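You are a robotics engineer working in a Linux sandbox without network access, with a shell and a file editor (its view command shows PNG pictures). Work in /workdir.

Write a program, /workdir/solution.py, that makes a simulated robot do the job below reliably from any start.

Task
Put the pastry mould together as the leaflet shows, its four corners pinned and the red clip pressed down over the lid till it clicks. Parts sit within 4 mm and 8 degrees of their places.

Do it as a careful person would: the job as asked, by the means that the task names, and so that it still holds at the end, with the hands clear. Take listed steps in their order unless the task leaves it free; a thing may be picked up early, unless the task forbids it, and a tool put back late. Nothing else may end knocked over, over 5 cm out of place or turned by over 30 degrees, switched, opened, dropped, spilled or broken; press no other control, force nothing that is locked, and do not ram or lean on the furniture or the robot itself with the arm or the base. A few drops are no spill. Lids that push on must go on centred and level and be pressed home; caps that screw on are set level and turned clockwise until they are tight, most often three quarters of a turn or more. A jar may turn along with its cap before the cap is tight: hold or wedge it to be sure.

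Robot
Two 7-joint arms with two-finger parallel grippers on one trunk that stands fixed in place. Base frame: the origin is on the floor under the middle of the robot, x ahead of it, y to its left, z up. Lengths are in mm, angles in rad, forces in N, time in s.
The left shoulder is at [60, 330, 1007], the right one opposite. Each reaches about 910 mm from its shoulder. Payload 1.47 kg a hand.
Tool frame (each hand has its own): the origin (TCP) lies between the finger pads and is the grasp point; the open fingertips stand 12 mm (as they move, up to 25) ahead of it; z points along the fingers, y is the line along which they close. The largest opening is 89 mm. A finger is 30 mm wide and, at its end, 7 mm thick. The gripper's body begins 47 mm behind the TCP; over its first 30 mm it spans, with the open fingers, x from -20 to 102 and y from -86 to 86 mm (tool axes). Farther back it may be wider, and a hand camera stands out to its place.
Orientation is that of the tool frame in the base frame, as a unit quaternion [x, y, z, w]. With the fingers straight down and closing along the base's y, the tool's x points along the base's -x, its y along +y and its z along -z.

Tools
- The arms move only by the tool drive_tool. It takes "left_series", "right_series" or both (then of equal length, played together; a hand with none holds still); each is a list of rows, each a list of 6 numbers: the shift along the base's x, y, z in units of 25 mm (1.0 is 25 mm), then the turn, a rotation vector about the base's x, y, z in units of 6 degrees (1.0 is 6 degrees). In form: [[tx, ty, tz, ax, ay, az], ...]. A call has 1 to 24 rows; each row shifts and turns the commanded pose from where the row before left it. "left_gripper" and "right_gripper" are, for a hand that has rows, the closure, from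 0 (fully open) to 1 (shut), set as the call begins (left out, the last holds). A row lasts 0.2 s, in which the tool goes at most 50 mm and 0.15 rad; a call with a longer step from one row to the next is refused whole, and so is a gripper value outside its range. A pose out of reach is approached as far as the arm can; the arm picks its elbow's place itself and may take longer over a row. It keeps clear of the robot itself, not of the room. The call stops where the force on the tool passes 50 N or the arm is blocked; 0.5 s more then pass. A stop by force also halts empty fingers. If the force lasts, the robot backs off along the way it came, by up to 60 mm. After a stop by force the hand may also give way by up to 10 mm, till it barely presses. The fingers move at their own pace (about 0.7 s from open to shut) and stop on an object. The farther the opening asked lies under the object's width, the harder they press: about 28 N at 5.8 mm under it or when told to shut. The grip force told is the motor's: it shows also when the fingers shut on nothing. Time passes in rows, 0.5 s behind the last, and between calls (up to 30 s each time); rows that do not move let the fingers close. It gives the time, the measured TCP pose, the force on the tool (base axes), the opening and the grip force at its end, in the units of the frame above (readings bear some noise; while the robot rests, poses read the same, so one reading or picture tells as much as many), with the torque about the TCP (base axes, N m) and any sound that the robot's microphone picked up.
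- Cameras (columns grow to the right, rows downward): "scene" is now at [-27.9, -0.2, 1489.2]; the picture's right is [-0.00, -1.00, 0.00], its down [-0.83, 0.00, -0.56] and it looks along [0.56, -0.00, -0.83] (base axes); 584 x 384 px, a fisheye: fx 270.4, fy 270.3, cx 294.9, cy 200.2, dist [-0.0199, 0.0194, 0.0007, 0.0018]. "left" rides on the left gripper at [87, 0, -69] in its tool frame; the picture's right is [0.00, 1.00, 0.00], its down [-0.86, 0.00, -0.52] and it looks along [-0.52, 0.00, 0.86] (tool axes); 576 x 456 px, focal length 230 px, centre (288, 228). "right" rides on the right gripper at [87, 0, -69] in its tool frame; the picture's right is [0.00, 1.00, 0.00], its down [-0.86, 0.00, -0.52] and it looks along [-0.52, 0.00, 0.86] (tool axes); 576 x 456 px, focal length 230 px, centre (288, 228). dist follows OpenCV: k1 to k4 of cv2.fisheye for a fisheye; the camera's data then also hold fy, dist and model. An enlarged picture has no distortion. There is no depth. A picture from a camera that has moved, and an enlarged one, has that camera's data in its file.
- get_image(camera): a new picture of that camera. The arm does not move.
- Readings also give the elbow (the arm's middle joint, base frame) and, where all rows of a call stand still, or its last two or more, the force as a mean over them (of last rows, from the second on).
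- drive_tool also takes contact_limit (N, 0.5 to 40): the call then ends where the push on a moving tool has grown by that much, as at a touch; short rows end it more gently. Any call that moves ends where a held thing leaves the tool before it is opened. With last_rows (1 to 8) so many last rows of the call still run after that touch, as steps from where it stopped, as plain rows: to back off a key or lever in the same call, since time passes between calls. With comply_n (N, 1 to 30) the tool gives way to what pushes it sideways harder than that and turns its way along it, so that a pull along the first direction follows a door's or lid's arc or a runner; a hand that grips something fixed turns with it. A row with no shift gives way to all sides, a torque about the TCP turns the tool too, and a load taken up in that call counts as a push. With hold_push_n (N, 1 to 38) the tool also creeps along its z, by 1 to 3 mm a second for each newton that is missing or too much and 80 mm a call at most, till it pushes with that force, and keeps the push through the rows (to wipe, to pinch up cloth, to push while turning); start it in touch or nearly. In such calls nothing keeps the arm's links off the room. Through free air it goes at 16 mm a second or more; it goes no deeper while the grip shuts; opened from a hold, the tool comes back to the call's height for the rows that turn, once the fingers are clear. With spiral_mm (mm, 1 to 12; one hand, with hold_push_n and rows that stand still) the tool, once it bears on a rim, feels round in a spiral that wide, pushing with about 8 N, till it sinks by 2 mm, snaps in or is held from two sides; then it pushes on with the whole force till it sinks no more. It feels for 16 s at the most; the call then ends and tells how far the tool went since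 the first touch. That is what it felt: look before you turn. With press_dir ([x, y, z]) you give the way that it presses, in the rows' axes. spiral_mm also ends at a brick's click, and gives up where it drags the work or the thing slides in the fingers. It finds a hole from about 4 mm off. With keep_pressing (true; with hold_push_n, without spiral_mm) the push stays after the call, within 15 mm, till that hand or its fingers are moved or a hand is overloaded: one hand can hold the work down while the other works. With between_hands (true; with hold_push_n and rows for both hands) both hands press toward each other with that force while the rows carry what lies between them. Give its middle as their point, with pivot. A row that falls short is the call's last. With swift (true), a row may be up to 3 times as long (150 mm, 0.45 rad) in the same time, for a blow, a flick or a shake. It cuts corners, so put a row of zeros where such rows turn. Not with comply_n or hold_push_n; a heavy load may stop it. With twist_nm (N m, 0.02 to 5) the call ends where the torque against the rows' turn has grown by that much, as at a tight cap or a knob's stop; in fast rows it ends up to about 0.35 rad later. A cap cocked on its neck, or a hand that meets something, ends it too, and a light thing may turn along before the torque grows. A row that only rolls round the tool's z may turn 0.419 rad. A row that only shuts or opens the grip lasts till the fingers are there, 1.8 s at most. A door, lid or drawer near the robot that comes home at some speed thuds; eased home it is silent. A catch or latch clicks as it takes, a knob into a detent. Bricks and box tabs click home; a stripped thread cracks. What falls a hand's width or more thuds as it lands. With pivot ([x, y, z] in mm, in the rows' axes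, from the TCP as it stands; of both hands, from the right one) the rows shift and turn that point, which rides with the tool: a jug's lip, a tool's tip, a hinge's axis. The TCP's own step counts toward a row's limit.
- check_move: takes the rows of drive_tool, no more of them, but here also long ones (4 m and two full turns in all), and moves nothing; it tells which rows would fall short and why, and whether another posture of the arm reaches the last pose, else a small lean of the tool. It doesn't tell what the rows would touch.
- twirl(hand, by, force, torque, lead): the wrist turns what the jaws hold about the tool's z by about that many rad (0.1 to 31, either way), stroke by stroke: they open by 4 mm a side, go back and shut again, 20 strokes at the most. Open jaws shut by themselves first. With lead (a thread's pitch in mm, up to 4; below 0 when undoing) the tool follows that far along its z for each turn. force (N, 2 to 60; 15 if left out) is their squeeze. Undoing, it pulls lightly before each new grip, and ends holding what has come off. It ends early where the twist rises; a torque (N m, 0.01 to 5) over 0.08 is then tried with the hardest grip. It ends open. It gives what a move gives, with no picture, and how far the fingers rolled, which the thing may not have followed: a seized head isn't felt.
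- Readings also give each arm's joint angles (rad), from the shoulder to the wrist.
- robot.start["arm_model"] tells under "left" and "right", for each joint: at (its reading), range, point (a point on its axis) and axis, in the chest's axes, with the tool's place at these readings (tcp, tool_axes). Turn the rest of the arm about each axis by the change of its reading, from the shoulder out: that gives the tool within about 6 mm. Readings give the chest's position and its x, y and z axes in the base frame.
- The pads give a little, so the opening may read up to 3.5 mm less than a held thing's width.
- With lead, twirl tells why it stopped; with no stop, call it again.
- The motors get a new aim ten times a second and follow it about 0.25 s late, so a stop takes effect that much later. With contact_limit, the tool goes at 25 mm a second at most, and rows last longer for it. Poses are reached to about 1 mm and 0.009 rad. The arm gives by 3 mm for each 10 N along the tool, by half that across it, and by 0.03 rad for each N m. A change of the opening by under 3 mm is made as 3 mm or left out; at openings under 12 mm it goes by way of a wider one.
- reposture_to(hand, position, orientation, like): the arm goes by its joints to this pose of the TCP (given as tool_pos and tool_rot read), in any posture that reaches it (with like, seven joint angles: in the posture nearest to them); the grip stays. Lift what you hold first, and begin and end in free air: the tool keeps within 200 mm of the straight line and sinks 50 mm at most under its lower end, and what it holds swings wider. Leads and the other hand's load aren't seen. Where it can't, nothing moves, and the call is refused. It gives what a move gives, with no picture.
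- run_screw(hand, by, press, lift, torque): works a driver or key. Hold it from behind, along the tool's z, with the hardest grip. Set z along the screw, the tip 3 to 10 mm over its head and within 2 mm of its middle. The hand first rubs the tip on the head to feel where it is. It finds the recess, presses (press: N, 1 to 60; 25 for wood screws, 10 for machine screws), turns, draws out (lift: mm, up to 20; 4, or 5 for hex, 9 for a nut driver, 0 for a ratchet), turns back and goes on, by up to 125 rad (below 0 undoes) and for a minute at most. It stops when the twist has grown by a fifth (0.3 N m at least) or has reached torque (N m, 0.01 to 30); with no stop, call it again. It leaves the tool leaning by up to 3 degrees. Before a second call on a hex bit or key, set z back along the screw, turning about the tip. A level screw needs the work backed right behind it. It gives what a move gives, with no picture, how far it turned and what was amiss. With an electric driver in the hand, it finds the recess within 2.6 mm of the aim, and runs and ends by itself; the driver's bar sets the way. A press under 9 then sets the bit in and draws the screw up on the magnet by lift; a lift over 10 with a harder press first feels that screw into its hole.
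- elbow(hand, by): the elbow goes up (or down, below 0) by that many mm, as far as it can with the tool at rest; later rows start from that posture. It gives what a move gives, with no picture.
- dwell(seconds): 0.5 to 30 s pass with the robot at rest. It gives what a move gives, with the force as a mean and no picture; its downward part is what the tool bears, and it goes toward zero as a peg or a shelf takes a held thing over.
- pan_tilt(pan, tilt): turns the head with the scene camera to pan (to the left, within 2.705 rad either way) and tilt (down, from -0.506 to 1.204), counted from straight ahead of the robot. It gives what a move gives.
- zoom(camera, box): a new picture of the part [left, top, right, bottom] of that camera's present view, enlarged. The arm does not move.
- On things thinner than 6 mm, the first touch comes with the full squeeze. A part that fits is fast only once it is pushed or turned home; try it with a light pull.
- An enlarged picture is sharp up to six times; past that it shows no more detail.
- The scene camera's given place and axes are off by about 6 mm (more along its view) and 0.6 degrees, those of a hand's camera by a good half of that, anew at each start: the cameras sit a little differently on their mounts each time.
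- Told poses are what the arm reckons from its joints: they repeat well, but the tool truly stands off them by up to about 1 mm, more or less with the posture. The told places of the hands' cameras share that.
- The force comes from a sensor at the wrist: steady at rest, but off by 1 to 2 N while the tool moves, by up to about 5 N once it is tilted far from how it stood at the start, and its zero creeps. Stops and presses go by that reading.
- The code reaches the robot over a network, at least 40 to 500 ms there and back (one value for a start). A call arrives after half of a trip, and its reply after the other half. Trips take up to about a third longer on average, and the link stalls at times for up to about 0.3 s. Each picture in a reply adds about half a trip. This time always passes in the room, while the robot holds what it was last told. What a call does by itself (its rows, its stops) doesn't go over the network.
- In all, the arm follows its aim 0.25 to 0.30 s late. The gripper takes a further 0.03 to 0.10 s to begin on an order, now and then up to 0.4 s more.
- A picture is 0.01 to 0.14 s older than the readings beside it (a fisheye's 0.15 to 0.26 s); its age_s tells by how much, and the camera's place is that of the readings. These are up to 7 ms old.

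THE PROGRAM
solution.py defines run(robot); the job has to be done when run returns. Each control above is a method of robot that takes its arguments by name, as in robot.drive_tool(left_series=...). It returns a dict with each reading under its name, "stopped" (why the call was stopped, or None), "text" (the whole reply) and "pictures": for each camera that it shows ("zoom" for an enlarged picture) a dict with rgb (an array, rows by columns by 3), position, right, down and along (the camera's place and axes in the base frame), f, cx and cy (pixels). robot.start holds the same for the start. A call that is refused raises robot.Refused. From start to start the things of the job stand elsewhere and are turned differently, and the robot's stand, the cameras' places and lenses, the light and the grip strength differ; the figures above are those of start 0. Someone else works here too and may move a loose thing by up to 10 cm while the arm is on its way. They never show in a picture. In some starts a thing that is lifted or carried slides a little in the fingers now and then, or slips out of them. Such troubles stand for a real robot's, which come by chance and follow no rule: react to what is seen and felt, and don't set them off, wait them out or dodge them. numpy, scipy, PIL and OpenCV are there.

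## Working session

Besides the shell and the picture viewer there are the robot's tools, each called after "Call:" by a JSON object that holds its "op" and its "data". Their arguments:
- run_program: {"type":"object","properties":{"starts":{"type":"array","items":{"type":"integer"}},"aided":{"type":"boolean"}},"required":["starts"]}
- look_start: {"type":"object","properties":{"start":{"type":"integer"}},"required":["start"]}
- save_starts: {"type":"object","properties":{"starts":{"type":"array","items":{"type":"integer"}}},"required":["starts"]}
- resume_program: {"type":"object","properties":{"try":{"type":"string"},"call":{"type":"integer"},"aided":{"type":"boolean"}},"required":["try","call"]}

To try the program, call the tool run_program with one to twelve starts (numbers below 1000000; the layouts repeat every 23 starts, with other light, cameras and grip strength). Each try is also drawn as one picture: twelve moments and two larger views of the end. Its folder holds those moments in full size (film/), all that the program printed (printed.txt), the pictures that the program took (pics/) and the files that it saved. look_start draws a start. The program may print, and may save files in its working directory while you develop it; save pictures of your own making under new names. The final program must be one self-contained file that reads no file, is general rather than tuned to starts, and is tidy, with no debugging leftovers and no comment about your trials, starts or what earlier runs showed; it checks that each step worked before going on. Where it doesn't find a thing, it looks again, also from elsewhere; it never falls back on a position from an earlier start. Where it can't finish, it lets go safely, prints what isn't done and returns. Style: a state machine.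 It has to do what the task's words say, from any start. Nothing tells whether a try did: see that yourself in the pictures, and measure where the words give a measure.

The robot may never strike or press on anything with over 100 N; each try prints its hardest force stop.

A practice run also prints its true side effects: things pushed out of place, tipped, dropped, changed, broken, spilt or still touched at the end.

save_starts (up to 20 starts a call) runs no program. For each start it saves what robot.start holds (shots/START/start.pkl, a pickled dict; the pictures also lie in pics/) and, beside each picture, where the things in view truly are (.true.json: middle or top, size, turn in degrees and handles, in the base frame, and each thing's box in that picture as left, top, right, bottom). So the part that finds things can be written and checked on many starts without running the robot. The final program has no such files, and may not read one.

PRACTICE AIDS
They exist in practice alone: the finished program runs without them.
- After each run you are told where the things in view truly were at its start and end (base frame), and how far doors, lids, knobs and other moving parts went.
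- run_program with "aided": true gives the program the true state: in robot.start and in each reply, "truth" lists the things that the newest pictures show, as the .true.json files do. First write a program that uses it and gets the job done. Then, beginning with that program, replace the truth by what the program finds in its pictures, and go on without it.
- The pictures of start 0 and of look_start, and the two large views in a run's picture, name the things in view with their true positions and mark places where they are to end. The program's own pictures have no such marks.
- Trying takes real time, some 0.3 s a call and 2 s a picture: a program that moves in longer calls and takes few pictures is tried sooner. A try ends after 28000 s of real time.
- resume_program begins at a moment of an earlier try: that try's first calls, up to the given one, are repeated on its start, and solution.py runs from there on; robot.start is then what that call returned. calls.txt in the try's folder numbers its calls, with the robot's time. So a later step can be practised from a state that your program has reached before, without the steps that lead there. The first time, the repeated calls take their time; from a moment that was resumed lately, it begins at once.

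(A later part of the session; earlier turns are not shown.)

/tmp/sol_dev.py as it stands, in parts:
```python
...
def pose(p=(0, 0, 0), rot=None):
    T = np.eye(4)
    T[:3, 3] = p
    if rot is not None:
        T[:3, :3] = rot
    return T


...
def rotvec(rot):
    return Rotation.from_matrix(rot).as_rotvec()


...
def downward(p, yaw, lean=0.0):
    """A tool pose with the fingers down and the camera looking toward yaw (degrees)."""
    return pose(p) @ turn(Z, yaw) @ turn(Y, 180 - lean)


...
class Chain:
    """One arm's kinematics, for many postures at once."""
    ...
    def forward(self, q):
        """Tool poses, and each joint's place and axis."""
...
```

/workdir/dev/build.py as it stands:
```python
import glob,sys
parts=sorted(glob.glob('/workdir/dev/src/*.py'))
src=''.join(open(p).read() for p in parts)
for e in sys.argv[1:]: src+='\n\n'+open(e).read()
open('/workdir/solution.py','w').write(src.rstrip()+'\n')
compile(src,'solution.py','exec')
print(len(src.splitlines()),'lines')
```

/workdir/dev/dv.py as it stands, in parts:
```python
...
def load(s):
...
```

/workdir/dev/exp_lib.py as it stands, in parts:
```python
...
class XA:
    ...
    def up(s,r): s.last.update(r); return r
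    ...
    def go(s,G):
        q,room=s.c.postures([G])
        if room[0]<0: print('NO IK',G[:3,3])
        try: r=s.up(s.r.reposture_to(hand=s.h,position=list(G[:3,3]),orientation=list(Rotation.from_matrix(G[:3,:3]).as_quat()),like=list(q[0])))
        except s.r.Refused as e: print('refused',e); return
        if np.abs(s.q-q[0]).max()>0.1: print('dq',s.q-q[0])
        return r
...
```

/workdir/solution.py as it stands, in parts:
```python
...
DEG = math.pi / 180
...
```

```bash
cd /workdir; cat > /tmp/a.py <<'E'
exec(open('/workdir/dev/dv.py').read())
st=pickle.load(open('/workdir/shots/0/start.pkl','rb'))
c=Chain(st['arm_model']['left'],pose(st['chest position'],np.array(st['chest axes']).T))
T,p,a=c.forward(np.array([st['left_joint angles']])); print(T[0,:3,3]); print(p[0]); print(c.low,c.high); print(st['left_elbow'])
print({k:v for k,v in st['pictures']['left'].items() if k!='rgb'}); print([k for k in st])
for s in range(20):
    st=pickle.load(open('/workdir/shots/%d/start.pkl'%s,'rb')); print(s,st['left_tool_pos'],st['right_tool_pos'],st['head pan, tilt'],end=' | ')
E
python3 /tmp/a.py; sed -n 1,12p runs/006_start3/calls.txt | cut -c1-200; grep -h "" runs/006_start3/printed.txt | head -30 | cut -c1-220
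```

```text
[ 447.34  119.33 1050.94]
[[  60.13  330.08 1007.  ]
 [  60.13  330.08 1007.  ]
 [  30.66  355.84 1297.34]
 [  76.05  330.4  1304.29]
 [ 381.54  157.22 1297.76]
 [ 381.54  157.22 1297.76]
 [ 447.39  119.36 1200.74]]
[-3.05 -2.02 -3.05 -0.05 -3.05 -1.66 -3.05] [3.05 2.06 3.05 3.16 3.05 3.11 3.05]
[76.2, 330.1, 1303.9]
{'position': array([ 360.4,  120.4, 1120.7]), 'right': array([ 0.,  1., -0.]), 'down': array([ 0.85, -0.  ,  0.52]), 'along': array([ 0.52, -0.  , -0.85]), 'f': 230.5, 'cx': 288.0, 'cy': 228.0, 'age_s': 0.102}
['stopped', 'text', 'clock', 'left_tool_pos', 'left_tool_rot', 'left_ft_force', 'left_moment', 'left_finger_gap', 'left_gripper_force', 'left_joint angles', 'left_elbow', 'right_tool_pos', 'right_tool_rot', 'right_ft_force', 'right_moment', 'right_finger_gap', 'right_gripper_force', 'right_joint angles', 'right_elbow', 'chest position', 'chest axes', 'head pan, tilt', 'pictures', 'arm_model']
0 [447.3, 119.4, 1051.2] [319.4, -635.1, 1026.2] [-0.003, 0.981] | 1 [384.4, 74.1, 1091.0] [556.1, -310.1, 1012.2] [0.021, 0.798] | 2 [435.3, 158.5, 1059.5] [380.7, -263.1, 1096.2] [-0.002, 0.805] | 3 [419.5, 195.5, 1048.5] [349.3, -606.7, 1094.8] [0.03, 0.887] | 4 [419.4, 196.2, 1061.2] [436.2, -154.1, 1030.7] [-0.073, 1.117] | 5 [443.3, 130.1, 1030.1] [399.7, -233.4, 1064.9] [-0.257, 0.525] | 6 [444.9, 126.4, 1052.4] [425.5, -182.1, 1083.1] [0.326, 1.038] | 7 [402.2, 228.8, 1057.4] [440.0, -143.5, 1064.7] [0.201, 0.747] | 8 [449.5, 109.2, 1030.8] [541.5, -361.7, 1048.3] [-0.129, 0.864] | 9 [419.6, 195.6, 1047.8] [443.6, -130.2, 1061.6] [0.122, 0.845] | 10 [393.0, 244.3, 1053.4] [461.7, -653.7, 1090.4] [0.14, 0.806] | 11 [415.1, 204.9, 1056.5] [436.0, -154.4, 1044.0] [0.394, 1.011] | 12 [454.4, 89.8, 1019.9] [437.9, -294.6, 1041.7] [-0.024, 0.831] |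 13 [491.2, 209.8, 993.1] [366.2, -138.3, 1084.6] [0.354, 1.04] | 14 [444.9, 126.8, 990.0] [445.3, -240.2, 1059.3] [0.293, 0.845] | 15 [378.9, 99.3, 1076.7] [331.1, -624.8, 1006.6] [-0.093, 1.035] | 16 [368.3, 132.9, 1080.7] [401.4, -230.1, 1042.1] [0.058, 0.956] | 17 [392.2, 245.2, 1095.6] [374.2, -578.4, 1090.1] [-0.208, 0.517] | 18 [446.6, 204.4, 985.5] [445.0, -125.5, 1006.2] [0.002, 0.901] | 19 [356.7, 161.3, 1095.8] [452.3, -665.7, 996.8] [0.145, 0.782] | 1 3.5 s reposture_to
2 6.2 s reposture_to
3 7.0 s drive_tool
4 7.9 s drive_tool
5 9.2 s drive_tool
6 10.7 s drive_tool
7 11.6 s drive_tool
8 12.4 s drive_tool
9 15.5 s drive_tool
10 16.4 s drive_tool
11 18.1 s drive_tool
12 19.6 s drive_tool
rep 3.5 [400.0, -349.9, 1000.3] err [0.  0.1 0.3] [-0.11 -0.    0.  ] F [0.0, 0.2, 0.2] M [-0.04, -0.01, -0.01] gap 88.8 0.0 
0.01, -0.01]
right_finger_gap: 88.8
right_gripper_force: 0.0
right_joint angles: [-0.077, -0.461, 0.016, 2.386, 0.007, 1.218, -0.065]
right_elbow: [-23.0, -323.2, 1293.0]
chest position: [0.0, -0.1, 1006.8]
chest axes: [[1.0, 0.0, 0.0], [0.0, 1.0, 0.0], [0.0, 0.0, 1.0]]
head pan, tilt: [0.03, 0.887]
rep 6.2 [590.3, 95.5, 900.2] err [0.3 0.5 0.2] [-0.16  0.16  0.  ] F [0.0, 0.1, -0.2] M [-0.02, 0.01, -0.01] gap 88.8 0.0 
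corr 7.0 [589.9, 94.3, 900.0] err [-0.1 -0.7  0. ] [ 0.24 -0.41 -0.16] F [0.2, 0.1, 0.0] M [-0.02, 0.03, 0.0] gap 88.8 0.0 
corr 7.9 [589.9, 95.6, 900.1] err [-0.1  0.6  0.1] [-0.24  0.08 -0.08] F [-0.1, 0.0, -0.1] M [-0.01, -0.01, -0.02] gap 88.8 0.0 
corr still 9.2 [590.0, 94.7, 900.0] err [ 0.  -0.3  0. ] [0.32 0.16 0.32] F [0.0, 0.0, -0.1] M [0.0, 0.01, -0.02] gap 88.8 0.1 
down 10.7 [590.0, 95.1, 784.9] err [ 0.   0.1 -0.1] [-0.24  0.08  0.  ] F [-0.2, -0.1, 0.2] M [0.01, -0.03, 0.0] gap 66.0 0.0 
corr 11.6 [589.7, 95.2, 785.2] err [-0.3  0.2  0.2] [-0.24  0.08  0.  ] F [0.0, 0.0, 0.0] M [0.0, 0.0, 0.0] gap 66.0 0.0 
corr 12.4 [589.8, 94.7, 785.1] err [-0.2 -0.3  0.1] [0.32 0.16 0.  ] F [-0.1, 0.1, -0.2] M [-0.01, -0.03, -0.01] gap 66.0 0.1 
touch 15.5 [590.2, 94.5, 766.9]  F [-0.2, 0.2, 0.5] M [-0.02, 0.03, -0.02] gap 66.0 0.4 stopped in row 12 (left hand): the force on the tool changed
up 16.4 [590.5, 94.7, 770.2] err [0.3 0.2 0.3] [-0.08 -0.08  0.16] F [0.1, -0.1, 0.0] M [0.02, 0.01, 0.0] gap 66.0 0.0 
grip 18.1 [589.7, 94.6, 770.0] err [-0.5  0.1  0.1] [-0.    0.16  0.08] F [-0.6, 0.2, 0.9] M [0.03, 0.06, -0.1] gap 53.5 28.0 
lift 19.6 [590.4, 94.7, 781.1] err [ 0.2  0.2 -0.8] [-0.24  0.08  0.08] F [0.0, 0.0, -9.4] M [0.01, 0.0, 0.0] gap 53.5 27.0 
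carried 24.0 [373.6, 0.5, 781.2] err [ 1.6  0.5 -0.7] [ 0.16  0.   -0.32] F [0.1, 0.0, -9.4] M [0.0, 0.01, 0.0] gap 53.1 27.8 
down 26.3 [371.9, 0.4, 770.6]  F [-0.2, 0.3, -9.3] M [-0.03, -0.02, -0.01] gap 53.1 27.4 stopped in row 8 (left hand): the force on the tool changed 
rep 32.6 [638.6, 382.9, 900.3] err [0.6 0.9 0.3] [-0.08  0.08 -0.16] F [0.1, 0.0, 0.1] M [0.01, 0.0, 0.0] gap 66.0 0.1 
before 34.5 [637.0, 380.9, 822.0] err [-1.  -1.1  0. ] [ 0.   -0.   -0.16] F [0.0, 0.0, 0.0] M [0.01, 0.0, 0.0] gap 30.0 0.0 
grip 36.2 [636.9, 380.9, 821.9] err [-1.1 -1.1 -0.1] [0.   0.   0.32] F [-0.2, 0.0, 0.0] M [0.09, 0.02, 0.02] gap 2.6 25.1 
lifted 38.2 [638.9, 382.3, 911.7] err [ 0.9  0.3 -0.3] [ 0.   -0.16 -0.16] F [0.0, 0.0, -0.9] M [0.01, 0.0, -0.01] gap 2.6 25.3 
rep 41.1 [407.3, 0.4, 911.8] err [ 0.3  0.4 -0.2] [ 0.   -0.16 -0.16] F [0.1, -0.1, -1.1] M [0.01, 0.01, -0.01] gap 2.6 26.2 
hover 43.6 [406.6, -0.2, 829.9] err [-0.4 -0.2 -0.1] [0.  0.  0.4] F [0.0, 0.1, -0.9] M [-0.01, 0.0, -0.01] gap 2.6 25.1 
down 46.3 [407.0, -0.4, 816.7]  F [0.2, -0.2, 0.2] M [-0.15, 0.0, 0.01] gap 2.6 25.0 stopped in row 9 (left hand): the force on the tool changed 
rep 54.6 [564.3, 421.4, 899.8] err [ 0.3  0.4 -0.2] [ 0.08  0.08 -0.21] F [0.2, 0.0, -0.2] M [0.01, 0.02, -0.01] gap 24.8 0.0 
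```

```bash
cd /workdir; cat > /tmp/exp.py <<'E'
def run(robot):
    last=dict(robot.start); L=XA(robot,'left',last)
    G=downward([450,100,1000],90); L.go(G)
    def e(): return np.r_[L.T[:3,3]-G[:3,3],rotvec(L.T[:3,:3]@G[:3,:3].T)/DEG]
    cmd=np.zeros(6); out=[]
    def mv(tag,d,n=1,still=0,**kw):
        d=np.array(d,float); cmd[:]+=d
        L.up(robot.drive_tool(left_series=[list(np.r_[d[:3]/25,d[3:]/6]/n)]*n+[[0]*6]*still,**kw))
        out.append('%s cmd %s meas-cmd %s'%(tag,cmd[:3],e()-cmd))
    out.append('start %s'%e())
    for k in range(4): mv('zero',[0]*6)
    for k in range(6): mv('y.3',[0,0.3,0,0,0,0])
    for k in range(3): mv('y-1',[0,-1,0,0,0,0])
    for k in range(4): mv('z-20',[0,0,-20,0,0,0],2)
    for k in range(3): mv('z+20 still',[0,0,20,0,0,0],2,4)
    for k in range(4): mv('z-6 lim',[0,0,-6,0,0,0],4,contact_limit=5)
    for k in range(2):
        L.up(robot.dwell(seconds=1)); out.append('dwell %s'%(e()-cmd))
    for k in range(4):
        L.go(G); out.append('repost %s %.1f'%(e(),last['clock']))
    print('\n'.join(out))
E
python3 dev/build.py dev/exp_lib.py /tmp/exp.py
```

```text
896 lines
```

Call:
{"op": "run_program", "data": {"starts": [3], "aided": true}}

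```text
start 3: the program ran to its end; ended at 37 s after 31 calls; force stops 0; side effects: none; picture: runs/009_start3/film.png
truly, at the start (base frame, mm): mould sole middle [590.0, 95.0, 746.0], turned -90.0 degrees; long mould wall middle [526.0, 484.0, 787.0], turned -91.0 degrees; short mould wall middle [533.0, 335.0, 787.0], turned 174.0 degrees; long mould wall middle [638.0, 382.0, 787.0], turned -90.0 degrees; short mould wall middle [564.0, 421.0, 787.0], turned 86.0 degrees; corner pin middle [615.0, -97.0, 792.0], turned -90.0 degrees; corner pin middle [615.0, -142.0, 792.0], turned -90.0 degrees; corner pin middle [615.0, -187.0, 792.0], turned -90.0 degrees; corner pin middle [615.0, -232.0, 792.0], turned -90.0 degrees; mould lid middle [698.0, -195.0, 763.0], turned -90.0 degrees; pastry chimney middle [611.0, -57.0, 758.0], turned 105.0 degrees; pastry chimney middle [563.0, -162.0, 770.0], turned 136.0 degrees; lid clip middle [555.0, -280.0, 805.0], turned -90.0 degrees; mould wall board middle [619.0, 374.0, 746.0], turned -96.0 degrees
truly, at the end (base frame, mm): mould sole middle [590.0, 95.0, 746.0], turned -90.0 degrees; long mould wall middle [526.0, 484.0, 787.0], turned -91.0 degrees; short mould wall middle [533.0, 335.0, 787.0], turned 174.0 degrees; long mould wall middle [638.0, 382.0, 787.0], turned -90.0 degrees; short mould wall middle [564.0, 421.0, 787.0], turned 86.0 degrees; corner pin middle [615.0, -97.0, 792.0], turned -90.0 degrees; corner pin middle [615.0, -142.0, 792.0], turned -90.0 degrees; corner pin middle [615.0, -187.0, 792.0], turned -90.0 degrees; corner pin middle [615.0, -232.0, 792.0], turned -90.0 degrees; mould lid middle [698.0, -195.0, 763.0], turned -90.0 degrees; pastry chimney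 middle [611.0, -57.0, 758.0], turned 105.0 degrees; pastry chimney middle [563.0, -162.0, 770.0], turned 136.0 degrees; lid clip middle [555.0, -280.0, 805.0], turned -90.0 degrees; mould wall board middle [619.0, 374.0, 746.0], turned -96.0 degrees; mould lid board middle [610.0, -195.0, 762.0], turned -90.0 degrees
start [ 0.    0.1  -0.2   0.16  0.   -0.32]
zero cmd [0. 0. 0.] meas-cmd [-0.1  -0.3   0.1   0.08 -0.08  0.16]
zero cmd [0. 0. 0.] meas-cmd [-0.1  -0.3   0.    0.16 -0.    0.16]
zero cmd [0. 0. 0.] meas-cmd [-0.1  -0.3   0.    0.16 -0.    0.16]
zero cmd [0. 0. 0.] meas-cmd [-0.1  -0.3   0.    0.16 -0.    0.16]
y.3 cmd [0.  0.3 0. ] meas-cmd [-0.1  -0.6   0.    0.16 -0.    0.16]
y.3 cmd [0.  0.6 0. ] meas-cmd [-0.3   0.3  -0.1   0.16 -0.    0.16]
y.3 cmd [0.  0.9 0. ] meas-cmd [-0.4  -0.1  -0.1   0.08 -0.08  0.16]
y.3 cmd [0.  1.2 0. ] meas-cmd [-0.4  -0.4  -0.1   0.16 -0.    0.16]
y.3 cmd [0.  1.5 0. ] meas-cmd [-0.3   0.6   0.    0.16 -0.    0.16]
y.3 cmd [0.  1.8 0. ] meas-cmd [-0.3   0.2   0.    0.08 -0.08  0.16]
y-1 cmd [0.  0.8 0. ] meas-cmd [-0.3  -0.1   0.1   0.08 -0.08  0.16]
y-1 cmd [ 0.  -0.2  0. ] meas-cmd [-0.3  -0.2   0.    0.08 -0.08  0.16]
y-1 cmd [ 0.  -1.2  0. ] meas-cmd [-0.2  -0.4   0.2   0.08 -0.08  0.16]
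z-20 cmd [  0.   -1.2 -20. ] meas-cmd [ 0.   -0.5   0.1   0.16 -0.    0.08]
z-20 cmd [  0.   -1.2 -40. ] meas-cmd [ 0.2   0.2   0.    0.16 -0.    0.16]
z-20 cmd [  0.   -1.2 -60. ] meas-cmd [-0.4   0.5   0.    0.16 -0.    0.16]
z-20 cmd [  0.   -1.2 -80. ] meas-cmd [-0.2   0.4  -0.4   0.16 -0.    0.16]
z+20 still cmd [  0.   -1.2 -60. ] meas-cmd [-0.5   0.4   0.1   0.16 -0.    0.16]
z+20 still cmd [  0.   -1.2 -40. ] meas-cmd [-0.3  -0.   -0.1   0.16 -0.    0.16]
z+20 still cmd [  0.   -1.2 -20. ] meas-cmd [-0.3   0.1  -0.4   0.16 -0.    0.16]
z-6 lim cmd [  0.   -1.2 -26. ] meas-cmd [-0.2   0.3   0.1   0.16 -0.    0.16]
z-6 lim cmd [  0.   -1.2 -32. ] meas-cmd [ 0.   -0.2  -0.3   0.16 -0.    0.16]
z-6 lim cmd [  0.   -1.2 -38. ] meas-cmd [ 0.   -0.1  -0.5   0.16 -0.    0.16]
z-6 lim cmd [  0.   -1.2 -44. ] meas-cmd [ 0.4  -0.5   0.    0.08 -0.08  0.16]
dwell [ 0.4  -0.5  -0.1   0.08 -0.08  0.16]
dwell [ 0.4  -0.5  -0.1   0.08 -0.08  0.16]
repost [ 0.2   0.1   0.4   0.08 -0.08  0.16] 34.4
repost [ 0.3   0.    0.    0.16 -0.    0.16] 35.2
repost [ 0.2   0.    0.    0.16 -0.    0.16] 36.1
repost [ 0.2   0.    0.    0.16 -0.    0.16] 37.0
```

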